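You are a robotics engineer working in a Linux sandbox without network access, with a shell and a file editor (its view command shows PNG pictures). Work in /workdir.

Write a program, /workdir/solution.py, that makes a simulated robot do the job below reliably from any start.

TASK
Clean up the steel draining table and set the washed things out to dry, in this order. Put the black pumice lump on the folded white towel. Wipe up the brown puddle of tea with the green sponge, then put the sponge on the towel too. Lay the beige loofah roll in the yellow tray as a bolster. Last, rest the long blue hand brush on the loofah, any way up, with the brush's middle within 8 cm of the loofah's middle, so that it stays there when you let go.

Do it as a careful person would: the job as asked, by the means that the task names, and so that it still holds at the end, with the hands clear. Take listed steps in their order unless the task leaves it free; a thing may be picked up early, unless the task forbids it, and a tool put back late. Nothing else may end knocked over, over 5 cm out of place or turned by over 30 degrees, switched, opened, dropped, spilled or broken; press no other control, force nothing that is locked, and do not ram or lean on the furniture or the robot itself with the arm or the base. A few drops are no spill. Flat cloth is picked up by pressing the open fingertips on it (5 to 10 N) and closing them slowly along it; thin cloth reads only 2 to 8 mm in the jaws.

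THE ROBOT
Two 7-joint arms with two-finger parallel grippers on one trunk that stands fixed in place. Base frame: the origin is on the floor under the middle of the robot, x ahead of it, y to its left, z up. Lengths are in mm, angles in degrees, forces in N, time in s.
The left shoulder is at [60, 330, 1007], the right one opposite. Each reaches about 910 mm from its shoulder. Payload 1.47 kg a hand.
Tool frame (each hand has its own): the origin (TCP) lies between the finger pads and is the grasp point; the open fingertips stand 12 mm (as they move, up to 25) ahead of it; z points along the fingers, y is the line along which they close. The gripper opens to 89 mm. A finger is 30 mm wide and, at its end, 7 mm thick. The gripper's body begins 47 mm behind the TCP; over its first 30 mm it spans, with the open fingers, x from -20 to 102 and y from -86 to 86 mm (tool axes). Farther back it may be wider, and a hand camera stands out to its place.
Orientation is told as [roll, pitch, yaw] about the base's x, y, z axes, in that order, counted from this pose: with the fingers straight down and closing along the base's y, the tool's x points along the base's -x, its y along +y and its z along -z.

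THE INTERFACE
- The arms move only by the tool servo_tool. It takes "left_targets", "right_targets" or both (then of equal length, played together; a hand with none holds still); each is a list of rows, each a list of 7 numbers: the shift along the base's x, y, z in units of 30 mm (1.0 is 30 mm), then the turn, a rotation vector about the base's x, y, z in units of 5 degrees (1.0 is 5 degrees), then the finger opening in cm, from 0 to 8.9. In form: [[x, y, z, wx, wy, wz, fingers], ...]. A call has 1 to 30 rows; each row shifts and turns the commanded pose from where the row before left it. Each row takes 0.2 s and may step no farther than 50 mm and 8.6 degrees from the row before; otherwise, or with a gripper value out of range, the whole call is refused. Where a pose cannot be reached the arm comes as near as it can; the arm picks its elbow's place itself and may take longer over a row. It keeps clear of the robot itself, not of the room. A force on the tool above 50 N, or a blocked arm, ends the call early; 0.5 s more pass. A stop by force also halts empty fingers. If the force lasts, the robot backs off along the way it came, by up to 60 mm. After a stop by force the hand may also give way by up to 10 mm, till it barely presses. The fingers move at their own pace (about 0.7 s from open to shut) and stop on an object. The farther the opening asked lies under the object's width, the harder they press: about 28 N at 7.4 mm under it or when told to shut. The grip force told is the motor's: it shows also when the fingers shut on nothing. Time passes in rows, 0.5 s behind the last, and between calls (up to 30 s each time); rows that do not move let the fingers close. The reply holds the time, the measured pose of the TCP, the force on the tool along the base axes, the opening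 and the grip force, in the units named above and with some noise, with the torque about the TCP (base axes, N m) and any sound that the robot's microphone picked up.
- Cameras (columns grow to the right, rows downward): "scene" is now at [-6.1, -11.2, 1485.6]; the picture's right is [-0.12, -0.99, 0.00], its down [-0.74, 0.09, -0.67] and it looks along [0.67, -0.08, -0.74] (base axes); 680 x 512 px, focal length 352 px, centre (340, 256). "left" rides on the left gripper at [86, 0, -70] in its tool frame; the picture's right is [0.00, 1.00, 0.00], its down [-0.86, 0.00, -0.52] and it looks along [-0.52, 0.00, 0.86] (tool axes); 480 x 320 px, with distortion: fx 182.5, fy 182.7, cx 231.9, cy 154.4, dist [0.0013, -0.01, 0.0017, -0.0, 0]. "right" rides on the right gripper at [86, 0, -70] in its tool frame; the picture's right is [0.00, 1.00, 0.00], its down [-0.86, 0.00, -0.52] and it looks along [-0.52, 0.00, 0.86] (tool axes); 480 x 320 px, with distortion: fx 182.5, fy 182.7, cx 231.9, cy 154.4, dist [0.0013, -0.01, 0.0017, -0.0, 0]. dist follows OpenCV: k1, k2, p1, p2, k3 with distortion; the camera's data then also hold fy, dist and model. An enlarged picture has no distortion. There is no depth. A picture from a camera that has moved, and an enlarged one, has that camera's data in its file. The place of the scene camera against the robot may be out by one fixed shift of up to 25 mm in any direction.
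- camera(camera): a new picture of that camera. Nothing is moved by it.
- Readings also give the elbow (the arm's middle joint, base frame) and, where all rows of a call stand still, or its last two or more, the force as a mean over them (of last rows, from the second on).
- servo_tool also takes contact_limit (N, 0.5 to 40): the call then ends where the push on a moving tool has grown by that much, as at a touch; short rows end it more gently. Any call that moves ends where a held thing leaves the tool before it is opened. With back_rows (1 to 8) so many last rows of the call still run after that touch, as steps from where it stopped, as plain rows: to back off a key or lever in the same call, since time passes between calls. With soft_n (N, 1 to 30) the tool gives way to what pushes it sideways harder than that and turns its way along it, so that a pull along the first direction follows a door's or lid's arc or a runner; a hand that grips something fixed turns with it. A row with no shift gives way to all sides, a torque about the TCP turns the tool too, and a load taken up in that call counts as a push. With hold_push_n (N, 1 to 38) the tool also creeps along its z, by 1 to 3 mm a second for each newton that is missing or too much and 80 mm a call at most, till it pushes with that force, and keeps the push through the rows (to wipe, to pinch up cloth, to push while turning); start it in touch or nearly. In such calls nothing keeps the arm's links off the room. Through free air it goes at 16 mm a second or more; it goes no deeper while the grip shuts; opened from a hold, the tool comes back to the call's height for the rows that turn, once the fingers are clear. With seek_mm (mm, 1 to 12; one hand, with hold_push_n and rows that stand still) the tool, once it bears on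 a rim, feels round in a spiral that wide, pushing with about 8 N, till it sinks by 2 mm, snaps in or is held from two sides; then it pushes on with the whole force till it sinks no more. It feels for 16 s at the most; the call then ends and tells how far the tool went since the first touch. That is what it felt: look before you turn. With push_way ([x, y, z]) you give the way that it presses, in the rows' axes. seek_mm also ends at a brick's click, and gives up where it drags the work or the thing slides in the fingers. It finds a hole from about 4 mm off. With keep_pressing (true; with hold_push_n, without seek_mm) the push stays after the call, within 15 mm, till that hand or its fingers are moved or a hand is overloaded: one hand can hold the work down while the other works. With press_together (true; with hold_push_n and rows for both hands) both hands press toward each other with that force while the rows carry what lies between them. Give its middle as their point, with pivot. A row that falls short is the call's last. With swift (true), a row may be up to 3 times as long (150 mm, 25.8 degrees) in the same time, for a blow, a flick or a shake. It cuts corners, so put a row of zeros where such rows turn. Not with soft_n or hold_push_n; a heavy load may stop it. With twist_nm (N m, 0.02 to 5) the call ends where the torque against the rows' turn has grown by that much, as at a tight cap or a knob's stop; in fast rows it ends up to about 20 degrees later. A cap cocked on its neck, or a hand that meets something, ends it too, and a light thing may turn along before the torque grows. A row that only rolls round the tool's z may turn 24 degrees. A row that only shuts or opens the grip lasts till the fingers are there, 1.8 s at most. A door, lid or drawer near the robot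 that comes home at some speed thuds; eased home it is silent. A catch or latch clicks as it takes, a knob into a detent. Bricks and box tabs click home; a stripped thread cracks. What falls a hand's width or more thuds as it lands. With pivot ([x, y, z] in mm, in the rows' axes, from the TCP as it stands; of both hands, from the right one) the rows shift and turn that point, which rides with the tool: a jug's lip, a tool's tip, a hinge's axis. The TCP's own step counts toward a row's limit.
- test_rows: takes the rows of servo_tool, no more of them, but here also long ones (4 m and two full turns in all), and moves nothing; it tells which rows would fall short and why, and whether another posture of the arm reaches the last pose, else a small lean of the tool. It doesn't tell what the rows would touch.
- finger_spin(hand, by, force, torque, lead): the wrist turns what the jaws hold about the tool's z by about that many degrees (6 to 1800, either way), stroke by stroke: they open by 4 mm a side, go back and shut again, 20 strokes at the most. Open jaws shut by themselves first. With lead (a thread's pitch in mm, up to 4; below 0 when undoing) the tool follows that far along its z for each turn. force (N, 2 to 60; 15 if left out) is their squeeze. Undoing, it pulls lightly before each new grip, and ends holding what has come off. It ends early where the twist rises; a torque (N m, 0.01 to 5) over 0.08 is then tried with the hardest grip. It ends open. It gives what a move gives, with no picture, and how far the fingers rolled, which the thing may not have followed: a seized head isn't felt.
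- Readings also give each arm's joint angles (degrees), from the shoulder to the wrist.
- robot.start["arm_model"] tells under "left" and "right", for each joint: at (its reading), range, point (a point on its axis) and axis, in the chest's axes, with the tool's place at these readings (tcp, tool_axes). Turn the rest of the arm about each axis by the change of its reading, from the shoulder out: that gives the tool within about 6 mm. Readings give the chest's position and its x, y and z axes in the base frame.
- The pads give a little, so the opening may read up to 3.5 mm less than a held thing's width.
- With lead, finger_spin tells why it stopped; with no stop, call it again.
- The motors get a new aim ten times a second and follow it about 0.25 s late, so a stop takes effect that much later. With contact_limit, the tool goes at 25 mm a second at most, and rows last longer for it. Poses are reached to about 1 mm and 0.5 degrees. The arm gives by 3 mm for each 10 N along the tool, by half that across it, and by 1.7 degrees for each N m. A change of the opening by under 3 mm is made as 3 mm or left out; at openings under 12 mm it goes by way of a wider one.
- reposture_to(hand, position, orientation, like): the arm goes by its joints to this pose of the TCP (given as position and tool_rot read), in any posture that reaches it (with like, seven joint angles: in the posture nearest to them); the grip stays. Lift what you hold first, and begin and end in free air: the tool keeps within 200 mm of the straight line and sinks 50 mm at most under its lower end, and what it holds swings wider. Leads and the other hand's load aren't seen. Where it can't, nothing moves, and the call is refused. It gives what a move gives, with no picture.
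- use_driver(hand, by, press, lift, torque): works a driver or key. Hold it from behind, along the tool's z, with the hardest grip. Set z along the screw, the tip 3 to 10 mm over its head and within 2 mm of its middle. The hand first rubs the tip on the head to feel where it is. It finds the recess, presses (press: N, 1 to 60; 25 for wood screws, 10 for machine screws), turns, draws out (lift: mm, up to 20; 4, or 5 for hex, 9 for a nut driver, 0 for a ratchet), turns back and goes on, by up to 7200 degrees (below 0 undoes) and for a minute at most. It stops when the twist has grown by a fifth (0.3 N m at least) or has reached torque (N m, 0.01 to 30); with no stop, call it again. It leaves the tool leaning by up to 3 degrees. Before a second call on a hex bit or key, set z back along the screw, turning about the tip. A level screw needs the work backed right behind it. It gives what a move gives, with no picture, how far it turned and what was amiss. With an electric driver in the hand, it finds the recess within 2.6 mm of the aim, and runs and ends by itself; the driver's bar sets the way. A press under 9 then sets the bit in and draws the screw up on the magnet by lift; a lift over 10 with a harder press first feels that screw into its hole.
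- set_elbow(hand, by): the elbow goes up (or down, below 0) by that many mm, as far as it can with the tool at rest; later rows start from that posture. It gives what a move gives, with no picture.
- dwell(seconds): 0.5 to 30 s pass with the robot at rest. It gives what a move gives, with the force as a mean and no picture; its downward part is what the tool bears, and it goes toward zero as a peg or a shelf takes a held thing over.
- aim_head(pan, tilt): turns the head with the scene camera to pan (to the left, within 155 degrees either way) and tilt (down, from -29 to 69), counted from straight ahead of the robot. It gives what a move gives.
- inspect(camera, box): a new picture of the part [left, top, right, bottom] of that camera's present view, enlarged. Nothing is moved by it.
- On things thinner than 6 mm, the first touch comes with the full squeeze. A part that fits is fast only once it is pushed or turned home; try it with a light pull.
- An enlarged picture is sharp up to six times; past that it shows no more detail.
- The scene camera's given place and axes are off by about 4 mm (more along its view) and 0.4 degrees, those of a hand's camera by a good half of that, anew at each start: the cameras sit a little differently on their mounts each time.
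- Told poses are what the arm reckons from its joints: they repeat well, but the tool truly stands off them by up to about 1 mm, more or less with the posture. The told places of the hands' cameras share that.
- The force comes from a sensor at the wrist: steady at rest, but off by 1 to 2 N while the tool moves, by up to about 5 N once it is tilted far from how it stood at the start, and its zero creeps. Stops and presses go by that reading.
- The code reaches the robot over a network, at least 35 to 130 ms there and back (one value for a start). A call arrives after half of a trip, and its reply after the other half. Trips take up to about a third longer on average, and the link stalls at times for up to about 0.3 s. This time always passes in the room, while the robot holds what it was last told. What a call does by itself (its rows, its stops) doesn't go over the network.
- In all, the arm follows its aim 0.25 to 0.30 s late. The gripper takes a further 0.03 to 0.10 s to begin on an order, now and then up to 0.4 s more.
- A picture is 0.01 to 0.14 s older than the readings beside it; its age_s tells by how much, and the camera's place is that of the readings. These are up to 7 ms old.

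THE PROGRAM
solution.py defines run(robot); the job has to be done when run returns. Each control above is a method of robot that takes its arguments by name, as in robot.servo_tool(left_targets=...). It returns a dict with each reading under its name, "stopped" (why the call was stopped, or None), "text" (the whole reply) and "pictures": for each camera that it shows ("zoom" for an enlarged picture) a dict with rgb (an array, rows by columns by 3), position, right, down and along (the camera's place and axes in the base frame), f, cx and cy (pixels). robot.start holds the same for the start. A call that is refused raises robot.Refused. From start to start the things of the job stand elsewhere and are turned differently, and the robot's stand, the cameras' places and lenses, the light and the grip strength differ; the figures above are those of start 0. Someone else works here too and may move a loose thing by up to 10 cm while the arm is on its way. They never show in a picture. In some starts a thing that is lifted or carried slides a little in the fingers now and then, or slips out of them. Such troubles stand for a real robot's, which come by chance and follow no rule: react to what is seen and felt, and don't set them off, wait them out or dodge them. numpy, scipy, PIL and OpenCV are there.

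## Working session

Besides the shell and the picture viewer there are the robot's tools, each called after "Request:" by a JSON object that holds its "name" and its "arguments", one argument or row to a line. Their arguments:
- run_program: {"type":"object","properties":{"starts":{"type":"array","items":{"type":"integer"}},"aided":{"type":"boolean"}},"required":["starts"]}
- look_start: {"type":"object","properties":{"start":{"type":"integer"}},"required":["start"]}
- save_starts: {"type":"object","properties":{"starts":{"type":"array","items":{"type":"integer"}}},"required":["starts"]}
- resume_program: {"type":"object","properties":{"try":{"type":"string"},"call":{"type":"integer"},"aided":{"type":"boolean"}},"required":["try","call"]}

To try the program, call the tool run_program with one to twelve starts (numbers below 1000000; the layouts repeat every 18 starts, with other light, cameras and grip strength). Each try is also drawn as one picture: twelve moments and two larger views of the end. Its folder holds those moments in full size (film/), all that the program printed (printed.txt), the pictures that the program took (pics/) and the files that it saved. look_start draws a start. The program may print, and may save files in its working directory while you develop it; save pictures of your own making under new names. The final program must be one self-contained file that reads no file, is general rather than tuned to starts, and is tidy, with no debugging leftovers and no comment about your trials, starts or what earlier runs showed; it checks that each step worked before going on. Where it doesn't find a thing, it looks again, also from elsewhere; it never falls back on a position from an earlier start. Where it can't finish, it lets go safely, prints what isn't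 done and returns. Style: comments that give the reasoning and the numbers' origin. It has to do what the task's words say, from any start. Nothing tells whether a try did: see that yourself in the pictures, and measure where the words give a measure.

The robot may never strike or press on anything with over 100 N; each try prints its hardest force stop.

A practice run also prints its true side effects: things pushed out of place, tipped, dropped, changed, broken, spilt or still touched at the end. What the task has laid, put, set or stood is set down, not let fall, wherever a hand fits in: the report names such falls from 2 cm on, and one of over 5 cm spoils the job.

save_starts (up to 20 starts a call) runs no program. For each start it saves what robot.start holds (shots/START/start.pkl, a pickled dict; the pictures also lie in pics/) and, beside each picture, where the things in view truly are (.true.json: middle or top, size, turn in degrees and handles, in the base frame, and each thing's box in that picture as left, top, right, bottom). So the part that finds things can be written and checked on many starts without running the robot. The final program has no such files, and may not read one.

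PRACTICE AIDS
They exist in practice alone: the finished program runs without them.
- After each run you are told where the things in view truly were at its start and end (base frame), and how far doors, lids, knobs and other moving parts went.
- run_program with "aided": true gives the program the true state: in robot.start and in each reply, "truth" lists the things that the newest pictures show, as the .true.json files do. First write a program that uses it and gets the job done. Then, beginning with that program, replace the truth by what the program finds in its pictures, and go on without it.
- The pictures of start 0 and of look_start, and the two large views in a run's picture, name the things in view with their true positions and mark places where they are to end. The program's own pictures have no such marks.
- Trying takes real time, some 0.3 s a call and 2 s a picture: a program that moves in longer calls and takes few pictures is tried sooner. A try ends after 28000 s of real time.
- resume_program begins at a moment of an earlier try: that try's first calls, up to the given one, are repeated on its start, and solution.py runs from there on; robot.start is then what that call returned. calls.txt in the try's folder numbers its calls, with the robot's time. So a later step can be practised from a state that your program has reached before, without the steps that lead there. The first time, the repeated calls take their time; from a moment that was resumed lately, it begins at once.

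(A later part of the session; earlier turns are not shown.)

```bash
cd /workdir && cat src/e_plan.py
```

```text
# ---------------------------------------------------------------------------------------------------
# Planning. All costs are on one scale: 1 is a slight drawback, 5 a serious one.
# ---------------------------------------------------------------------------------------------------

NEVER = np.inf
STAND_OFF = 90.0          # a hand comes in straight along its fingers from this far
HOVER = 60.0              # a thing comes straight down from this high: its underside clears the tray's rim
BRUSH_BALANCE = 48.0      # its centre of mass lies this far from its middle, towards the head

# tool: the TCP's pose in the thing's frame. width: the thing's width between the pads.
# squeeze: the opening to ask for. slid: how far the thing has since been seen to slide out of the hand.
Grip = namedtuple("Grip", "tool width squeeze cost slid", defaults=[0])
Hold = namedtuple("Hold", "hand grip")
Goal = namedtuple("Goal", "pose bearer cost")      # bearer: the name of what the thing is to lie on
# How to hold the thing, and what comes next: it goes to the goal, or to a meeting with a taker.
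Route = namedtuple("Route", "cost hold meeting taker goal")
NO_ROUTE = Route(NEVER, None, None, None, None)

# Poses of the brush for a hand-over, in the table's frame: over the table and low, so that it would not
# fall far if it slipped.
MEETINGS = np.array([frame(spot, yaw, 0, roll)
                     for spot in product((-150, -80, -10), range(-200, 201, 80), (165, 205, 245))
                     for yaw in range(0, 360, 15) for roll in range(0, 360, 30)])


def other(hand):
    return HANDS[1 - HANDS.index(hand)]


def backed(tool, by):
    return shifted(tool, -by * tool[:3, 2])


def looking(position, heading, tilt=0.0):
    """A tool pose with the camera on the side of the heading and the fingers tilted that way."""
    return frame(position, heading + 180, tilt) @ FLIP


def lean(tool):
    return np.degrees(np.arccos(np.clip(-tool[2, 2], -1, 1)))


def reach(hand, poses, tools):
    """Stretch, twist and bend of an arm for each tool pose (rows) on a thing at each pose (columns).

    Stretch is the distance from the shoulder to the wrist, which lies 247 mm behind the TCP and 76 mm to
    one side; it is 649 at most. Twist is about what the last joint reads; that turns 175 either way.
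    Bend is the angle between the hand and the line from the shoulder.
    """
    shoulder = carried(inverse(poses), [SHOULDER[hand]])[:, 0]
    x, y, z = np.moveaxis(-247 * UP - carried(inverse(tools), shoulder), -1, 0)
    across = np.hypot(x, y)
    return np.hypot(z, across - 76), np.degrees(np.arctan2(y, x)), np.degrees(np.arctan2(across, z))


def reach_of(hand, tool):
    return np.ravel(reach(hand, tool[None], np.eye(4)[None]))


def strain(hand, poses, tools, most_lean=55):
    """The cost of those postures, with room left in every limit for the moves just before and after.
    At the table a hand cannot lean by more than about 55 degrees; in the air it may. With little bend the
    hand comes into line with the forearm, and the wrist may fold over the other way."""
    stretch, twist, bend = reach(hand, poses, tools)
    steep = -tools[:, :3, 2] @ poses[:, 2, :3].T > np.cos(np.radians(most_lean))
    possible = steep & (stretch > 270) & (stretch < 630) & (np.abs(twist) < 140)
    cost = ((stretch - 455) / 135) ** 6 + (twist / 100) ** 4 + (np.maximum(50 - bend, 0) / 12) ** 2
    return np.where(possible, cost, NEVER)


def crowding(margin):
    """The cost of passing this near to something. Places and sizes are known to about 3 mm."""
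    return (max(12 - margin, 0) / 3.5) ** 2 if margin > -3 else NEVER


@lru_cache(None)
def hand_balls(opening):
    return np.vstack([box.balls() for box in hand_boxes(opening)])


def arm_balls(hand, tool, opening):
    """The hand and the wrist, in the tool's frame. The wrist of an upright hand stands out towards the
    shoulder; that of a hand leaning far over may stand out on any side, as the elbow happens to go."""
    spread = (-30, 0, 30) if lean(tool) < 50 else range(0, 360, 45)
    sides = np.radians(np.add(bearing(local(tool, SHOULDER[hand])), spread))
    return np.r_[hand_balls(round(opening)), [(76 * np.cos(side), 76 * np.sin(side), -247, 72) for side in sides]]


@lru_cache(None)
def thing_balls(name):
    return np.vstack([box.balls() for box in SHAPES[name].solid])


def placed(pose, balls):
    return np.c_[carried(pose, balls[:, :3]), balls[:, 3]]


def lowest(tool, grip):
    """The height of the lowest point of the shut fingers."""
    balls = placed(tool, hand_balls(round(grip.width)))
    return (balls[:, 2] - balls[:, 3]).min()


class Obstacles:
    """Boxes at poses, and how near a set of balls comes to them."""

    def __init__(self, solids):
        self.frames = inverse(np.array([pose @ frame(box.middle) for pose, box in solids]))
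        self.radii = np.array([[box.radius] for _, box in solids])
        self.cores = np.array([[box.half - box.radius] for _, box in solids])

    def clearance(self, balls, *poses):
        balls = np.vstack([placed(pose, balls) for pose in poses])
        beyond = np.abs(carried(self.frames, balls[:, :3])) - self.cores
        distance = np.linalg.norm(np.maximum(beyond, 0), axis=-1) + np.minimum(beyond.max(-1), 0)
        return (distance - self.radii - balls[:, 3]).min()


@lru_cache(None)
def grips(name):
    """The ways to hold a thing: at a point, from a side (roll), closing along a direction (yaw), with the
    fingers' lowest corner some depth past that point, and with the hand tilted in the plane of the pads."""
    if name == "pumice":        # tips 2 mm above the table, and best across its short side
        slants = [(yaw, abs(np.sin(np.radians(yaw)))) for yaw in range(0, 360, 20)]
        ways = [((-3, 1, 0), 0, yaw, 12, 39 + 21 * slant, 25, 2 * slant ** 2) for yaw, slant in slants]
    elif name == "sponge":      # pinched by a third (7 N), with 8 mm of it free below the tips to wipe with
        ways = [((0, 0, 0), roll, yaw, depth, width, 0.64 * width, 0)
                for roll, depth, width in ((0, 8, 66), (-90, 15, 32)) for yaw in (0, 180)]
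    elif name == "loofah":      # round, so the tips go well past its axis
        ways = [((x, 0, 0), roll, yaw, depth, 61, 52, abs(x) / 25 + abs(roll) / 20 + (16 - depth) / 4)
                for x in (0, -25, 25) for roll in (0, -15, 15, -30, 30) for yaw in (0, 180) for depth in (16, 10)]
    else:                       # by the block; from the bristles' side the tips end 2 mm short of its back
        sides = (0, 0, 8, 36), (0, 180, 22, 36), (-7, 90, 12, 63), (-7, -90, 12, 63)
        ways = [((x, 0, z), roll, yaw, depth, width, width - 10, ((x - BRUSH_BALANCE) / 30) ** 2 + (width > 36) * 3)
                for x in (5, 25, 48, 68, 90) for z, roll, depth, width in sides for yaw in (0, 180)]
    thing = Obstacles([(np.eye(4), box) for box in SHAPES[name].solid])
    found = []
    for (point, roll, yaw, depth, width, squeeze, cost), tilt in product(ways, (-15, 0, 12, 22, 32, 42)):
        # The pumice narrows upwards. Tilted pads on its ends bear on the slopes and squeeze it out.
        if name == "pumice" and (tilt > 32 or tilt and width > 47):
            continue
        # The middle of a pad lies 10 mm behind its tip and 15 mm from its edges.
        pad = 10 * np.cos(np.radians(tilt)) + 15 * abs(np.sin(np.radians(tilt))) - depth
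        tool = backed(frame(point, roll=roll) @ frame(pad * UP, yaw, tilt) @ FLIP, fingertip(width) - 10)
        if thing.clearance(hand_balls(OPEN), tool) > 4:
            found.append(Grip(tool, width, squeeze, cost + (tilt / (20 if name == "pumice" else 32)) ** 2))
    return found


def release_opening(grip):
    """Wide enough to draw off any of the things: stray bristles stand 58 mm apart."""
    return np.clip(round(grip.width) + 20, 76, OPEN)


# A hand in its own frame, also drawn back by 40 mm.
PARTING_HAND = Obstacles([(frame(-by * UP), box) for by in (0, 40) for box in hand_boxes(OPEN - 20)])


def sharing(given, taken):
    """The cost of two hands on one thing, the one coming in and the other going off."""
    tool = inverse(given.tool) @ taken.tool
    margin = PARTING_HAND.clearance(hand_balls(OPEN - 20), tool, backed(tool, 40))
    return crowding(margin + 3) if margin > 3 else NEVER     # the hands know each other's place to 2 mm


def crossing(poses, *holds):
    """The cost of meeting at each pose. The arms keep apart if each wrist stays well on its own side."""
    y = {hand: poses[:, 1] @ backed(grip.tool, 247)[:, 3] for hand, grip in holds}
    return np.where(y["left"] - y["right"] > 280, 0, NEVER)


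def cheapest(costs, extra, limit=NEVER, patience=400):
    """The least cost under a limit, and its index, once extra(index, room) is added to each. That is slow,
    so it is asked for as few as possible, and told how much room there is for it."""
    best = None
    for index in np.argsort(costs)[:patience]:
        if costs[index] >= limit:
            break
        total = costs[index] + extra(index, limit - costs[index])
        if total < limit:
            limit, best = total, index
    return (NEVER if best is None else limit), best


def coordinates(tool):
    """Position, lean from the vertical (a rotation vector) and spin. Moving evenly in these never swings
    the hand further over than it is at either end."""
    axis = np.cross(tool[:3, 2], UP)
    over = axis / max(np.linalg.norm(axis), 1e-9) * lean(tool)
    upright = Rotation.from_rotvec(-over, degrees=True).as_matrix() @ tool[:3, :3] @ FLIP[:3, :3]
    return np.r_[tool[:3, 3], over, bearing(upright[:, 0])]


def ends(hand, start, goal, twist):
    """The coordinates of two poses, with the spin going the way round that the last joint allows."""
    a, b = coordinates(start), coordinates(goal)
    twist += wrap(reach_of(hand, start)[1] - twist)
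    turn = reach_of(hand, goal)[1] - twist
    b[6] = a[6] + turn + wrap(b[6] - a[6] - turn)
    return a, b


def sweep(corners, step=32.0, turn=6.5):
    """Tool poses along the lines through some coordinates, a row apart, starting and ending gently."""
    corners = np.array(corners)
    change = np.diff(corners, axis=0)
    length = np.maximum(np.linalg.norm(change[:, :3], axis=1) / step,
                        (np.linalg.norm(change[:, 3:6], axis=1) + np.abs(change[:, 6])) / turn) + 1e-6
    count = int(np.ceil(length.sum()))
    shares = np.r_[0, 0.3, 0.7, np.ones(count - 1), 0.7, 0.3] if count > 1 else np.r_[0, 1]
    at = np.cumsum(shares) / shares.sum() * length.sum()
    poses = []
    for row in np.transpose([np.interp(at, np.r_[0, np.cumsum(length)], column) for column in corners.T]):
        pose = frame(row[:3], row[6]) @ FLIP
        pose[:3, :3] = Rotation.from_rotvec(row[3:6], degrees=True).as_matrix() @ pose[:3, :3]
        poses.append(pose)
    return poses


def into_reach(hand, tool, low=290.0, high=636.0):
    """The pose, slid on the level towards or away from the shoulder until the arm reaches it."""
    for _ in range(12):
        stretch = reach_of(hand, tool)[0]
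        outwards = (backed(tool, 247)[:3, 3] - SHOULDER[hand]) * (1, 1, 0)
        tool = shifted(tool, outwards / np.linalg.norm(outwards) * (np.clip(stretch, low, high) - stretch))
    return tool


class Planner:
    """Chooses hands, grips, places and paths for one thing (or none) among all the others."""

    def __init__(self, world, name, refused=()):
        self.world, self.name, self.refused = world, name, refused
        self.solids = [(world.table, box) for box in ROOM]
        self.solids += [(pose, box) for thing, pose in world.poses.items() if thing != name
                        for box in SHAPES[thing].solid]
        self.above = lru_cache(None)(self.above)

    def above(self, floor):
        """The obstacles for a thing on some floor: all but what it lies on and what is lower still."""
        return Obstacles([(pose, box) for pose, box in self.solids
                          if carried(pose, box.skin)[:, 2].max() > floor + 8])

    def failed(self, hand, tool):
        return any(hand == tried and nearly(tool, pose, 30, 14) for tried, pose in self.refused)

    def taking(self, hold):
        """The cost of taking the thing up, and the opening that best shares the room inside and outside."""
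        pose = self.world.poses[self.name]
        tool, floor = pose @ hold.grip.tool, self.world.floor(pose[:3, 3]) or TOP
        obstacles, width = self.above(floor), round(hold.grip.width)
        if self.failed(hold.hand, tool) or lowest(tool, hold.grip) < floor \
                or obstacles.clearance(hand_balls(width), tool) < 0:
            return NEVER, OPEN
        way_in = [backed(tool, by) for by in (0, 25, 55, STAND_OFF)]
        best = -NEVER, OPEN
        for opening in sorted({min(width + spare, OPEN) for spare in (9, 13, 18, 24, 34)}):
            outside = obstacles.clearance(arm_balls(hold.hand, tool, opening), *way_in)
            best = max(best, (min((opening - width) / 2, outside), opening))
            if outside < 0:      # any wider, and the jaws would shut on that neighbour as well
                break
        return crowding(best[0]), best[1]

    def leaving(self, hold, goal):
        """The cost of setting the thing down and drawing the hand away. If it has slid up in the hand, the
        fingertips touch down first, and it falls the last few millimetres."""
        tool, obstacles = goal.pose @ hold.grip.tool, self.above(LEVEL[goal.bearer])
        fall = max(LEVEL[goal.bearer] - lowest(tool, hold.grip), 0)
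        if self.failed(hold.hand, tool) or fall > 15:
            return NEVER
        ways = [tool, backed(tool, 40), backed(tool, STAND_OFF), shifted(tool, HOVER * UP)]
        margin = min(obstacles.clearance(arm_balls(hold.hand, tool, release_opening(hold.grip)), *ways),
                     obstacles.clearance(thing_balls(self.name), goal.pose, shifted(goal.pose, HOVER * UP)))
        return crowding(margin) + min(2 * fall, 5)

    def route(self, goals, hold=None, via=None):
        """The best way to one of the goals, or to a place on the table from which they are easier to reach.
        hold: how the thing is held, if it is. via: poses of which the first hand must also reach one."""
        route = self.one_leg(goals, hold, via)
        if route.cost > 9:       # a second grip and set-down are worth it only to avoid serious drawbacks
            relay = self.one_leg(self.staging(goals), hold, via, limit=route.cost - 7)
            return relay._replace(cost=relay.cost + 7) if relay.cost < NEVER else route
        return route

    def one_leg(self, goals, hold, via=None, limit=NEVER):
        """The best way to a goal that costs less than the limit. The brush may change hands twice on the
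        way, which turns it over even where only one arm reaches; nothing else has room for two hands."""
        ways = grips(self.name) + ([hold.grip] if hold else [])
        holds = [Hold(hand, grip) for hand in HANDS for grip in ways]
        tools, own = np.array([grip.tool for grip in ways]), np.array([way.grip.cost for way in holds])
        present = np.array([bool(hold) and way.grip is hold.grip for way in holds])
        hands = np.array([way.hand for way in holds])

        def strains(poses, **limits):
            return np.vstack([strain(hand, np.array(poses), tools, **limits) for hand in HANDS])

        if not goals:
            return NO_ROUTE
        if hold:
            take = np.where(present & (hands == hold.hand), 0, NEVER)
        else:
            take = own + strains([self.world.poses[self.name]])[:, 0]
            take += [self.taking(way)[0] if cost < NEVER else 0 for way, cost in zip(holds, take)]
        if via is not None:
            take += strains(via).min(1)
        leave = strains([goal.pose for goal in goals]) + [goal.cost for goal in goals]
        passes = 2 * (self.name == "brush")
        if passes:
            meetings = self.world.table @ MEETINGS
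            meet = strains(meetings, most_lean=98).astype(np.float32) + (MEETINGS[:, 2, 3] - 165) / 200
        taking_over = np.where(present, NEVER, own + 3)
        # What each hold will cost at the least, with no, one and two more hand-overs allowed.
        least = [leave.min(1)]
        for _ in range(passes):
            by_other = {other(hand): (taking_over + least[-1])[hands == hand].min() for hand in HANDS}
            least.append(np.minimum(least[0], [by_other[hand] for hand in hands]))

        @lru_cache(None)
        def set_down(k):
            return cheapest(leave[k], lambda g, _: self.leaving(holds[k], goals[g]), patience=40)

        @lru_cache(None)
        def best_meeting(k, j):
            shared = sharing(holds[k].grip, holds[j].grip)
            return (NEVER, None) if shared == NEVER else cheapest(
                meet[k] + meet[j] + shared + crossing(meetings, holds[k], holds[j]),
                lambda m, _: self.meeting(meetings[m], holds[k], holds[j]), patience=30)

        def onward(k, passes, limit):
            """The cost from a hold to the goal, if under the limit, and the hold to change to, if any."""
            def beyond_least(j, room):
                met = best_meeting(k, j)[0]
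                return met + onward(j, passes - 1, room - met + least[passes - 1][j])[0] - least[passes - 1][j] \
                    if met < room else NEVER

            direct = set_down(k)[0]
            if passes:
                cost, j = cheapest(np.where(hands != hands[k], taking_over + least[passes - 1], NEVER),
                                   beyond_least, min(limit, direct))
                if j is not None:
                    return cost, j
            return direct, None

        # Fewer hand-overs are tried first: the limit that they set cuts the longer search short.
        best = NO_ROUTE
        for n in range(passes + 1):
            cost, k = cheapest(take + least[n],
                               lambda k, room: onward(k, n, room + least[n][k])[0] - least[n][k], limit)
            if k is None:
                continue
            limit, j = cost - 1, onward(k, n, cost - take[k] + 0.01)[1]
            if j is None:
                best = Route(cost, holds[k], None, None, goals[set_down(k)[1]])
            else:
                best = Route(cost, holds[k], meetings[best_meeting(k, j)[1]], holds[j], None)
        return best

    def meeting(self, pose, *holds):
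        """The cost of the hands' meeting with the thing at a pose. They keep 30 mm more room than at a grip."""
        margins = [self.above(0).clearance(thing_balls(self.name), pose)]
        for hand, grip in holds:
            tool = pose @ grip.tool
            if self.failed(hand, tool) or reach_of(hand, backed(tool, STAND_OFF))[0] < 310:
                return NEVER
            margins.append(self.above(0).clearance(arm_balls(hand, tool, OPEN - 20), tool, backed(tool, STAND_OFF)))
        return crowding(min(margins) - 30)

    def staging(self, goals=None):
        """Free, dry places on the table, costed by how easily the goals are reached from them."""
        shape, balls, obstacles = SHAPES[self.name], thing_balls(self.name), self.above(TOP)
        # The brush lies on its bristles or its back; the others stay the way up that they are.
        lying = shape.stances[:2] if self.name == "brush" else [self.world.stance_of(self.name)]
        places = []
        for x, y, yaw in product(range(-220, 221, 40), range(-320, 321, 40), range(0, 360, 30)):
            for way_up in lying:
                pose = self.world.table @ frame((x, y, 0), yaw) @ way_up
                corners = carried(pose, shape.solid[0].skin[::8])
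                if self.world.on_table(corners, 45) and not self.world.near_tea(corners, 30):
                    room = obstacles.clearance(balls[::3], pose)
                    if room > 20:
                        places.append(Goal(pose, "table", max(70 - room, 0) / 15))
        if not goals or not places:
            return places
        tools, own = np.array([grip.tool for grip in grips(self.name)]), [grip.cost for grip in grips(self.name)]
        onward = np.full(len(places), NEVER)
        for hand in HANDS:
            leave = strain(hand, np.array([goal.pose for goal in goals]), tools) + [goal.cost for goal in goals]
            take = strain(hand, np.array([place.pose for place in places]), tools)
            onward = np.minimum(onward, (take + (leave.min(1) + own)[:, None]).min(0))
        return [place._replace(cost=place.cost + cost) for place, cost in zip(places, onward) if cost < NEVER]

    def vantage(self, pose):
        """The hand that can best look at a thing from 230 mm away, and its poses on either side of it.
        The fingers hide least of it if the camera faces along it."""
        level, best = frame(pose[:3, 3], bearing(pose[:3, 0])), (NEVER, None, [])
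        for hand, heading, tilt in product(HANDS, range(0, 360, 30), (0, 15, 30, 45)):
            middle = level @ looking((0, 0, 0), heading, tilt) @ frame(-230 * CAMERA[:3, 2] - CAMERA[:3, 3])
            wanted = [shifted(middle, side * 100 * level[:3, 1]) for side in (1, -1)]
            tools = [into_reach(hand, tool, 310, 620) for tool in wanted]
            cost = strain(hand, np.array(tools), np.eye(4)[None]).clip(0, 50).sum() / 4 \
                + 2 * abs(np.sin(np.radians(heading))) + (tilt / 30 - 0.5) ** 2
            for tool, ideal in zip(tools, wanted):
                margin = self.above(0).clearance(arm_balls(hand, tool, OPEN), tool)
                cost += crowding(margin - 30) + apart(tool, ideal)[0] / 15 + 20 * self.failed(hand, tool)
            best = min(best, (cost, hand, tools), key=lambda entry: entry[0])
        return best[1:]

    def strokes(self, hold, wet):
        """Lanes for the sponge (each a list of its poses) that cover the wet points and touch nothing."""
        lying, obstacles = self.world.stance_of("sponge"), self.above(TOP)
        best = NEVER, []
        for yaw, inset in product(range(0, 360, 15), (28, 38)):
            axes = frame(wet.mean(0), bearing(self.world.table[:3, 0]) + yaw)
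            points = local(axes, wet)[:, :2]
            low, high = points.min(0), points.max(0)
            spread = max((high[0] - low[0]) / 2 - inset, 5)
            arm = arm_balls(hold.hand, axes @ lying @ hold.grip.tool, hold.grip.width)
            balls = np.r_[placed(hold.grip.tool, arm), thing_balls("sponge")]
            missed, lanes, cost = np.ones(len(wet), bool), [], 0
            for x in (low[0] + high[0]) / 2 + np.linspace(-spread, spread, 2 + int(spread // 30)):
                ys = np.arange(low[1] - 20, high[1] + 30, 10)
                poses = np.array([axes @ frame((x, y, 0)) @ lying for y in ys])
                strains = strain(hold.hand, poses, hold.grip.tool[None])[0]
                free = [effort < NEVER and self.world.on_table(pose[:3, 3], 30)
                        and obstacles.clearance(balls, pose) > 7 for pose, effort in zip(poses, strains)]
                run = max(np.split(np.arange(len(ys)), np.flatnonzero(np.diff(free)) + 1),
                          key=lambda part: len(part) * free[part[0]])
                if free[run[0]]:
                    lanes.append(poses[run])
                    cost = max(cost, strains[run].max() + (len(ys) - len(run)) / 4)
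                    # The pinched sponge is 100 x 44 mm; count on 8 mm less all round.
                    missed &= (np.abs(points[:, 0] - x) > 42) | (points[:, 1] < ys[run[0]] - 14) \
                        | (points[:, 1] > ys[run[-1]] + 14)
            # Strokes along the table's front edge push no tea over it.
            cost += 60 * missed.mean() + inset / 50 + abs(np.sin(np.radians(yaw)))
            if lanes and cost < best[0]:
                best = cost, lanes
        return best[1]

    def path(self, hand, start, goal, twist, opening, load, more_solids):
        """Tool poses from start to goal that keep the hand and its load (balls in the tool's frame) 25 mm
        from everything and the wrist bent by 40 degrees, or as near to that as the two ends allow. The
        lowest and straightest way is taken."""
        obstacles = Obstacles(self.solids + more_solids)

        def clearance(pose):
            return obstacles.clearance(np.r_[arm_balls(hand, pose, opening), load], pose)

        a, b = ends(hand, start, goal, twist)
        room = clearance(start), clearance(goal)
        stretches, _, bends = np.transpose([reach_of(hand, start), reach_of(hand, goal)])

        def spare(pose):
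            wanted = min(near + 0.3 * np.linalg.norm((pose - end)[:2, 3]) for near, end in zip(room, (start, goal)))
            return min(clearance(pose) - min(wanted, 25), reach_of(hand, pose)[2] - min(*bends - 5, 40))

        best = -NEVER, None
        for lift, back, level, upright in sorted(
                product((0, 35, 70, 105, 140, 180), (0, 60, 130, 200), (0, 1), (0, 0.6)),
                key=lambda way: np.dot(way, (1, 2, abs(a[2] - b[2]) / 2, 150))):
            over = np.array([a, b])
            over[:, 2] = np.maximum(over[:, 2], level * over[:, 2].max()) + lift
            between = over.copy()
            between[:, :3] -= back * self.world.table[:3, 0]      # away from the wall and the shelf
            between[:, 3:6] *= 1 - upright
            poses = [into_reach(hand, pose, min(*stretches, 290), max(*stretches, 636))
                     for pose in sweep([a, over[0], *between, over[1], b])]
            best = max(best, (min(map(spare, poses)), poses), key=lambda entry: entry[0])
            if best[0] > -2:
                break
        return best[1] if best[0] > -15 else None
```

```bash
cd /workdir && cat src/a_geometry.py src/b_models.py src/f_goals.py; cat dev/z_dev.py; cat dev/x.sh; ls dev runs | head -150
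```

```text
"""Clear the steel draining table and set the washed things out to dry.

The pumice goes on the towel, the sponge wipes up the tea and follows it, the loofah goes into the
tray and the brush on to the loofah.

Seeing: each thing is a few rounded boxes of one colour, whose outline is fitted to the pictures of
the head and the hands. Moving: the same boxes are the obstacles among which grips and paths are
chosen. Every grip and every set-down is preceded by a fresh look and followed by a check.

Lengths are in mm, angles in degrees, forces in N. A pose is a 4 x 4 matrix in the base frame.
"""
from collections import namedtuple
from contextlib import suppress
from functools import lru_cache, partial
from itertools import product

import cv2
import numpy as np
from scipy.spatial import cKDTree
from scipy.spatial.transform import Rotation

# ---------------------------------------------------------------------------------------------------
# Geometry
# ---------------------------------------------------------------------------------------------------

UP = np.array([0.0, 0.0, 1.0])


def wrap(angle, period=360.0):
    return (angle + period / 2) % period - period / 2


def frame(position=(0, 0, 0), yaw=0.0, pitch=0.0, roll=0.0):
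    pose = np.eye(4)
    pose[:3, :3] = Rotation.from_euler("xyz", [roll, pitch, yaw], degrees=True).as_matrix()
    pose[:3, 3] = position
    return pose


def shifted(pose, by):
    pose = pose.copy()
    pose[:3, 3] += by
    return pose


def inverse(pose):
    return np.linalg.inv(pose)


def carried(pose, points):
    """Points of a pose's own frame in the base frame; a stack of poses gives a stack of results."""
    return np.asarray(points) @ np.swapaxes(pose[..., :3, :3], -1, -2) + pose[..., None, :3, 3]


def local(pose, point):
    return (point - pose[:3, 3]) @ pose[:3, :3]


def bearing(vector):
    return np.degrees(np.arctan2(vector[1], vector[0]))


def apart(a, b):
    """The distance and the angle between two poses."""
    cosine = (np.trace(a[:3, :3].T @ b[:3, :3]) - 1) / 2
    return np.linalg.norm(a[:3, 3] - b[:3, 3]), np.degrees(np.arccos(np.clip(cosine, -1, 1)))


def nearly(a, b, distance, angle):
    return np.less(apart(a, b), (distance, angle)).all()


# Directions spread evenly over a sphere (Fibonacci lattice).
_K = np.arange(160) + 0.5
_Z = 1 - _K / 80
DIRECTIONS = np.c_[np.sqrt(1 - _Z ** 2) * np.cos(2.39996 * _K), np.sqrt(1 - _Z ** 2) * np.sin(2.39996 * _K), _Z]


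class Box:
    """A box given by its three ranges. Its corners are rounded by one radius or by one for each axis."""

    def __init__(self, x, y, z, corner=0.0):
        low, high = np.sort(np.array([x, y, z], float)).T
        self.middle, self.half = (low + high) / 2, (high - low) / 2
        radii = np.minimum(corner, self.half)
        self.radius = radii.min()
        bulge = DIRECTIONS * (radii > 0)
        bulge /= np.maximum(np.linalg.norm(bulge, axis=1, keepdims=True), 1e-9)
        self.skin = np.unique(self.middle + np.sign(DIRECTIONS) * (self.half - radii) + radii * bulge, axis=0)

    def balls(self):
        """Rows of x, y, z and radius: balls that fill the box, near enough for a 4 mm wall not to pass."""
        core = self.half - self.radius
        axes = [np.linspace(-c, c, int(np.ceil(2 * c / (8 + 1.2 * self.radius))) + 1) for c in core]
        points = self.middle + np.array(list(product(*axes)))
        return np.c_[points, np.full(len(points), self.radius)]


def span(size):
    return -size / 2, size / 2


# ---------------------------------------------------------------------------------------------------
# The things, the furniture and the robot. Sizes are measured; each frame lies in its thing's middle.
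# ---------------------------------------------------------------------------------------------------

TOP = 860.0                      # height of the table top
LEVEL = {"table": TOP, "towel": TOP + 54, "tray": TOP + 4, "rim": TOP + 40, "loofah": TOP + 65}   # to lie on
TABLE = np.array([560.0, 760.0])  # its depth and width; its frame has x towards the wall and z = 0 on it

# Ranges of hue (0 yellow, 90 red, -40 green, -135 blue), saturation and brightness, as View measures
# them. The lower limits of brightness keep out the dim mirror images in the steel.
Colour = namedtuple("Colour", "hue saturation brightness")
GREEN = Colour((-70, -20), (0.36, 2), (0.15, 9))
BLUE = Colour((-155, -124), (0.33, 2), (0.15, 9))
CYAN = Colour((-126, -95), (0.33, 2), (0.05, 9))
YELLOW = Colour((17, 40), (0.32, 2), (0.25, 9))
LEMON = Colour((0, 17), (0.3, 2), (0.5, 9))
BEIGE = Colour((14, 40), (0.15, 0.36), (0.7, 9))
STRAW = Colour((5, 32), (0.12, 0.38), (0.3, 9))
BLACK = Colour((-215, -55), (-1, 0.3), (0.001, 0.85))    # bluish, unlike the shadows between the things
SOOT = Colour((-999, 999), (-1, 0.3), (0.001, 0.7))
WHITE = Colour((-999, 999), (-1, 0.12), (1.4, 9))

# painted: the convex parts that show the colour, as points. solid: the boxes to keep clear of.
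# stances: the ways it can lie, as its pose over a point of the surface.
# period: the turn about the vertical after which it looks the same.
Shape = namedtuple("Shape", "colour painted solid stances period")


def hull(*boxes):
    return np.vstack([box.skin for box in boxes])


def stance(height, roll=0.0, pitch=0.0):
    return frame(height * UP, 0, pitch, roll)


def plain(colour, box, other_stances=()):
    return Shape(colour, [box.skin], [box], [stance(box.half[2]), *other_stances], 180)


# The brush has its head towards +x and its bristles towards -z.
BRUSH_BLUE = [hull(Box((-20, 105), span(34), (7, 22), (6, 6, 4)), Box((-20, 141), span(27), (7, 22), (6, 6, 4))),
              hull(Box((-8, 8), span(22), (11, 28), 6), Box((-139, -110), span(19.5), (20, 36), 7))]
BRUSH_BLOCK = Box((-20, 142), span(36), (8, 24), 4)
BRUSH_HANDLE = Box((-142, 8), span(22), (15, 37), 8)
BRISTLES = Box((-16, 140), span(44), (-39, 8), 6)
STRAY_BRISTLES = Box((-26, 150), span(58), (-41, -10), 5)     # they hide things but are in nobody's way
TRAY_WALLS = [Box((s * 96, s * 101), span(142), span(40)) for s in (1, -1)] + \
             [Box(span(202), (s * 66, s * 71), span(40)) for s in (1, -1)]
LOOFAH_ENDS = [Box((s * 70, s * 75), span(59), span(59), (0, 30, 30)) for s in (1, -1)]
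SPOUT = Box((-80, 40), span(38), (58, 78), 6)
LUMP = np.array([(-7, 7, 17), (0, -11, 12), (11, 0, 13), (-31, 1, 4), (23, 1, -1), (13, -15, -4), (-32, 0, -8),
                 (-27, -9, -9), (-8, -16, -9), (16, -14, -9), (24, -2, -9), (19, 19, -8), (-23, 17, -9),
                 (17, -3, -14)], float)       # the corners of the pumice

# In the order in which they are looked for: a thing found explains pixels that would mislead later.
SHAPES = {
    "sponge": plain(GREEN, Box(span(100), span(66), span(32), 3), other_stances=[stance(33, 90)]),
    "cup": Shape(CYAN, [hull(Box(span(59), span(59), (25, 28), (30, 30, 0)),
                             Box(span(46), span(46), span(55), (23, 23, 0)))],
                 [Box(span(60), span(60), span(55), 10)], [stance(27.5)], 15),
    "brush": Shape(BLUE, BRUSH_BLUE, [BRUSH_BLOCK, BRUSH_HANDLE, BRISTLES],
                   [stance(39), stance(30, 180, 2.6), stance(18, 90), stance(18, -90)], 360),
    "tray": Shape(YELLOW, [hull(Box(span(207), span(147), (16, 20), (18, 18, 0)),
                                Box(span(192), span(132), span(40), (14, 14, 0)))],
                  TRAY_WALLS + [Box(span(200), span(140), (-20, -16))], [stance(20)], 180),
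    "soap": plain(LEMON, Box(span(92), span(57), span(36), 14)),
    "dispenser": Shape(SOOT, [SPOUT.skin], [SPOUT, Box((-25, 82), span(78), span(156), 15),
                                             Box((12, 38), span(26), (78, 100), 8)], [stance(78)], 180),
    "towel": Shape(WHITE, [Box(span(230), span(166), (-27, 26), (28, 12, 26)).skin],
                   [Box(span(238), span(176), (-27, 32), 15)], [stance(27)], 180),
    "loofah": Shape(BEIGE, [Box(span(150), span(59), span(59), (8, 30, 30)).skin],
                    [Box(span(151), span(61), span(61), 22)], [stance(30.5)], 180),
    "pumice": Shape(BLACK, [LUMP], [Box((-32, 25), (-17, 20), (-14, 17), 12)], [stance(14)], 360),
}
# Seen from close above, the steel glares as white as the towel, and the robot's own dark chest looks
# like the spout. These two are taken from the head's pictures, as long as those show them.
HEAD_ONLY = ("towel", "dispenser")
BYSTANDERS = ("cup", "soap", "dispenser")       # they have no part in the job

# What stands round the table, in the table's frame.
ROOM = [
    Box(span(TABLE[0]), span(TABLE[1]), (-100, 0)),    # the top itself
    Box((285, 400), span(3000), (-900, 1500)),         # the wall behind it
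    Box((120, 290), (-330, 1200), (425, 900)),         # the shelf on that wall
    Box((-300, 290), (385, 1100), (-300, 45)),         # the sink
    Box((0, 290), (560, 760), (0, 420)),               # its tap
    Box((-1000, 290), (-1000, -640), (-900, 1500)),    # the drying rack and the wall on the right
]

HANDS = ("left", "right")
SHOULDER = {"left": np.array([60.0, 330.0, 1007.0]), "right": np.array([60.0, -330.0, 1007.0])}
FLIP = frame(pitch=180)          # the tool's axes at the orientation [0, 0, 0]
OPEN = 89.0
CAMERA = frame((86, 0, -70), pitch=-31)       # a hand's camera in the tool frame; it looks along its z


def fingertip(opening):
    """How far the tips stand ahead of the TCP: they swing forward as they close."""
    return np.interp(opening, [40, 60, 70, OPEN], [24, 21, 18, 12])


def hand_boxes(opening):
    """The hand in the tool frame: both fingers (three boxes each), then the body, camera and flange."""
    inner, tip = opening / 2, fingertip(opening)
    boxes = []
    for s in (1, -1):
        boxes += [Box(span(30), (s * inner, s * (inner + 7)), (tip - 22, tip), 3),
                  Box(span(30), (s * inner, s * (inner + 15)), (tip - 55, tip - 20), 6),
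                  Box(span(26), (s * 25, s * (inner + 42)), (-90, tip - 55), 12)]
    return boxes + [Box(span(44), span(104), (-110, -47), 15), Box((-52, 42), span(104), (-150, -80), 25),
                    Box((70, 106), span(36), (-98, -58), 10), Box((35, 85), span(20), (-145, -90), 10),
                    Box(span(100), span(100), (-300, -140), 50)]


def before_own_camera(opening):
    """What a hand's camera sees of the hand: the fingers and the front edge of the body."""
    return hand_boxes(opening)[:6] + [Box((0, 38), span(104), (-70, -47))]


def arm_solids(model, angles, chest):
    """The arm's links as capsules, from the robot's own model of its joints."""
    moved, points, axes = chest, [], []
    for point, axis, at, angle in zip(model["point"], model["axis"], model["at"], angles):
        points.append(carried(moved, [point])[0])
        axes.append(moved[:3, :3] @ axis)
        turn = np.eye(4)
        turn[:3, :3] = Rotation.from_rotvec(np.multiply(axis, angle - at), degrees=True).as_matrix()
        moved = moved @ shifted(turn, point - turn[:3, :3] @ point)
    forearm = points[4] + axes[4] * ((points[3] - points[4]) @ axes[4])     # it leaves the elbow sideways
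    wrist = points[6] + axes[6] * ((points[4] - points[6]) @ axes[6])
    chain = [points[1] - 200 * UP, points[1], points[2], points[3], forearm, points[4], wrist]
    return [np.r_[a + radius * DIRECTIONS, b + radius * DIRECTIONS]
            for a, b, radius in zip(chain, chain[1:], (85, 85, 80, 75, 72, 62))]




def on_towel(world, name):
    """Places on either half of the towel, so that the pumice and the sponge each get one."""
    towel, lying = world.poses["towel"], world.stance_of(name)
    return [Goal(frame((*carried(towel, [(x, y, 0)])[0, :2], LEVEL["towel"]), yaw) @ lying, "towel",
                 ((abs(x) - 48) / 12) ** 2 + (y / 16) ** 2)
            for x in (-62, -48, -34, 34, 48, 62) for y in (-20, 0, 20) for yaw in range(0, 360, 15)]


def on_loofah(loofah):
    """The brush on its flat back, along the roll, tilted 5 degrees as it comes to rest. Its centre of mass
    is then well within the roll's length, and its middle 66 mm from the roll's (28 along, 59.5 above).
    Its handle clears the tray, so the loofah alone bears it."""
    level = frame(loofah[:3, 3], bearing(loofah[:3, 0]))
    return [Goal(level @ frame(yaw=yaw) @ frame((-28, 0, 59.5), pitch=5, roll=180), "loofah", 0) for yaw in (0, 180)]


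def in_tray(world):
    """The loofah in the tray's middle, slanted a little if that makes it easier to lay the brush on it."""
    tray, goals = world.poses["tray"], []
    tools = np.array([grip.tool for grip in grips("brush")])
    own = np.array([grip.cost for grip in grips("brush")])
    for slant in (0, -8, 8, -16, 16):
        pose = frame((*tray[:2, 3], LEVEL["tray"]), bearing(tray[:3, 0]) + slant) @ SHAPES["loofah"].stances[0]
        brush = np.array([goal.pose for goal in on_loofah(pose)])
        later = min(12, *((strain(hand, brush, tools).min(1) + own).min() for hand in HANDS))
        goals += [Goal(pose @ frame(yaw=yaw, roll=roll), "tray", (slant / 10) ** 2 + later / 2 + abs(roll) / 30)
                  for yaw in (0, 180) for roll in (0, -15, 15, -30, 30)]
    least = min(goal.cost for goal in goals)
    return [goal._replace(cost=goal.cost - least) for goal in goals]


# ======================= development wrapper (not part of the final program) =======================
import re, pickle, time, traceback, functools
_KEY={'pumice l':'pumice','folded h':'towel','sponge':'sponge','loofah':'loofah','hand bru':'brush','dosing c':'cup','laundry ':'soap'}
def _things(truths):
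    T={}
    for t in truths:
        n=t['name']
        if n.startswith('pocket finds tray'):
            c=list(t.get('top',t.get('centre'))); c[2]=880; T['tray']=(c,t['yaw'],0)
        elif n=='sensor soap dispenser': T['dispenser']=(t['centre'],t['yaw']+90,0)
        elif n=='sponge' and 'corners' in t:
            C=np.array(t['corners']); e=max([C[1]-C[0],C[2]-C[1]],key=np.linalg.norm); T['sponge']=(t['centre'],bearing(e),0)
        elif n[:8] in _KEY: T[_KEY[n[:8]]]=(t['centre'],t.get('yaw',0),t.get('tilt',0))
    return T
class _Rec:
    def __init__(self,robot):
        self._r=robot; self.start=robot.start; self.Refused=robot.Refused; self.log=[]; self.truth={}; self.t=0; self.pics=0; self.lines=[]; self.looks=[]; self.press=0
    def __getattr__(self,n):
        def f(**kw):
            r=getattr(self._r,n)(**kw)
            k=dict(r); k['pictures']={c:{a:b for a,b in p.items() if a!='rgb'} for c,p in r.get('pictures',{}).items()}
            self.log.append((n,kw,k)); self.t=r.get('time_s',self.t)
            if r.get('pictures'): self.pics+=1; self.truth.update(_things(r.get('truth',[])))
            m=re.search(r'hardest press of base, trunk or arm so far: ([0-9.]+)',r.get('text',''))
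            if m and float(m.group(1))>self.press+0.5: self.press=float(m.group(1)); _p('  PRESS',self.press)
            if r.get('stopped') and 'as much as was asked' not in r['stopped']: _p('  STOP',r['stopped'][:200])
            return r
        return f
_R=[None]
def _p(*a): _R[0].lines.append(' '.join(['[%3d %5.1f]'%(len(_R[0].log),_R[0].t),*map(str,a)]))
_print=print
def print(*a,**k): _print(*a,**k); _p('**',*a)
def _d(T): return '(%.0f,%.0f,%.0f)'%tuple(T[:3,3])
def _wrap(cls,name,before=None,after=None):
    f=getattr(cls,name)
    @functools.wraps(f)
    def g(self,*a,**k):
        if before: before(self,*a,**k)
        r=f(self,*a,**k)
        if after: after(self,r,*a,**k)
        return r
    setattr(cls,name,g)
def _upd(w,r,views,held=None):
    out=[]; T=_R[0].truth; last=getattr(w,'_last',{})
    for n in SHAPES:
        if n not in w.poses: out.append(n[:3]+'--'); continue
        P=w.poses[n]; tag=n[:3]+('' if n in w.fresh else '#' if n==held else '?')
        if n in T:
            d=P[:3,3]-T[n][0]; dy=wrap(bearing(P[:3,0])-T[n][1],SHAPES[n].period) if n not in('cup','pumice') else 0
            big=np.abs(d).max()>5 or abs(dy)>4 or n==held
            out.append(tag+('(%.0f,%.0f,%.0f|%.0f)'%(*d,dy) if big else ''))
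            if n in last and np.abs(np.subtract(last[n],T[n][0])).max()>4 and n!=held: out[-1]+='->%s'%(np.round(T[n][0]).astype(int).tolist())
        else:
            mv=n not in last or np.abs(last[n]-P[:3,3]).max()>6
            out.append(tag+(_d(P)+'%.0f'%bearing(P[:3,0]) if mv else ''))
    w._last={n:(np.array(T[n][0]) if n in T else w.poses[n][:3,3].copy()) for n in w.poses}
    _p('  see',len(views),' '.join(out))
_wrap(World,'update',after=_upd)
def _h(h,P):
    T=P@h.grip.tool; return '%s[x%.0f w%.0f lean%.0f st%.0f tw%.0f b%.0f]'%(h.hand[0].upper(),h.grip.tool[0,3],h.grip.width,lean(T),*reach_of(h.hand,T))
_wrap(Planner,'route',after=lambda s,r,*a,**k:_p('route',s.name,'%.1f'%r.cost,*([] if r.hold is None else [_h(r.hold,s.world.poses[s.name])]+([r.goal.bearer,_h(r.hold,r.goal.pose),_d(r.goal.pose)] if r.goal else ['meet'+_d(r.meeting)+'%.0f'%bearing(r.meeting[:3,0]),_h(r.hold,r.meeting),_h(r.taker,r.meeting)]))))
_wrap(Body,'fingers',after=lambda s,r,h,o,step=0:_p('  fingers',h,'%.0f -> %.1f, %.1f N'%(o,s.width(h),s.state[h+'_grasp_force']),_d(s.tool(h))))
_wrap(Worker,'touch_down',after=lambda s,r,tool:_p('  touch gap %.1f'%(s.body.tool(s.hold.hand)[2,3]-tool[2,3])))
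_wrap(World,'tea',after=lambda s,r,v:_p('  tea',[(len(p),*local(s.table,p.mean(0))[:2].round().astype(int).tolist()) for p in r[0]]))
def _lookb(s,*hands):
    _R[0].looks.append(dict(pic=_R[0].pics,call=len(_R[0].log),state={k:v for k,v in s.body.state.items() if k not in('pictures','truth')},shift=s.body.head_shift.copy(),table=s.world.table,poses=dict(s.world.poses),held=s.held,hold=s.hold and (s.hold.hand,tuple(s.hold.grip))))
def _looka(s,r,*hands): _R[0].looks[-1].update(n=len(r),after=dict(s.world.poses),truth=dict(_R[0].truth))
_wrap(Worker,'look',_lookb,_looka)
def _ridge(s,goal):
    T=_R[0].truth.get('loofah'); P=s.ridge
    if goal.bearer=='loofah' and T and P is not None: _p('  ridge along %.1f lateral %.1f yaw %.1f'%(*local(frame(T[0],T[1]),P[:3,3])[:2],wrap(bearing(P[:3,0])-T[1],180)))
_wrap(Worker,'put',_ridge)
def _exa(s,r,name): _R[0].looks.append(dict(call=len(_R[0].log),exam=name,calls=[i for i,l in enumerate(_R[0].log,1) if l[0] in('camera','inspect')][-3:],held=None,shift=s.body.head_shift.copy(),table=s.world.table,poses=s._before,after=dict(s.world.poses),truth=dict(_R[0].truth)))
def _exb(s,name): s._before=dict(s.world.poses); _p('  EXAMINE',name)
_wrap(Worker,'examine',_exb,_exa)
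_wrap(Body,'unfold',after=lambda s,r,h,g:_p('  UNFOLD',h,s.state[h+'_joint angles']))
def _tb(s,views): s._g=s.hold.grip.tool
def _ta(s,r,views):
    d=apart(s._g,s.hold.grip.tool)
    if d[0]>0.1 or d[1]>0.1: _p('  slid %.1f mm %.1f deg'%d)
_wrap(Worker,'track_held',_tb,_ta)
_run=run
def run(robot):
    _R[0]=rec=_Rec(robot); t=time.process_time()
    try: _run(rec)
    except Exception: print(traceback.format_exc())
    finally:
        print('cpu %.0f s, sim %.0f s, %d calls'%(time.process_time()-t,rec.t,len(rec.log)))
        if 'replay' not in vars(robot):
            open('trace.txt','w').write('\n'.join(rec.lines)+'\n')
            st=dict(robot.start); st['pictures']={}
            pickle.dump(dict(start=st,log=rec.log,looks=rec.looks),open('rec.pkl','wb'))
#!/bin/sh
# build an experiment: dev build + a file that redefines _run
cd /workdir; cat src/*.py dev/z_dev.py dev/$1.py > solution.py; python3 -m py_compile solution.py; rm -rf __pycache__
dev:
c1.py
c2.py
data.py
dv.py
e1.py
e10.py
e11.py
e12.py
e13.py
e14.py
e15.py
e16.py
e17.py
e18.py
e19.py
e2.py
e20.py
e21.py
e22.py
e3.py
e4.py
e40.py
e41.py
e42.py
e5.py
e6.py
e7.py
e8.py
e9.py
ed.py
eh.py
lay.py
lib0.py
p1.py
p2.py
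rp.py
show.py
src_v1
src_v2a
src_v2b
t1.py
t10.py
t11.py
t12.py
t13.py
t14.py
t15.py
t16.py
t2.py
t20.py
t21.py
t22.py
t23.py
t24.py
t25.py
t26.py
t27.py
t28.py
t29.py
t3.py
t30.py
t31.py
t32.py
t33.py
t34.py
t35.py
t36.py
t37.py
t38.py
t4.py
t5.py
t6.py
t7.py
t8.py
t9.py
wet.py
x.sh
z_dev.py

runs:
002_start0
003_start1
004_start16
004_start7
005_start13
006_start13
007_start13
008_start13
009_start13
010_start13
011_start13
012_start13
013_start13
014_start13
015_start13
016_start13
017_start13
018_start13
019_start13
020_start13
021_start13
022_start13
023_start13
024_start13
025_start13
026_start13
027_start13
028_start13
029_start13
030_start18
030_start19
030_start20
030_start21
030_start22
030_start28
031_start23
031_start24
031_start25
031_start26
031_start27
031_start29
031_start30
031_start31
031_start46
032_start13
033_start13
034_start13
035_start0
035_start13
035_start5
036_start16
037_start16
038_start5
039_start10
039_start14
039_start2
040_start10
040_start14
040_start2
041_start36
041_start41
041_start49
041_start64
042_start55
042_start57
042_start58
042_start60
042_start61
042_start62
```

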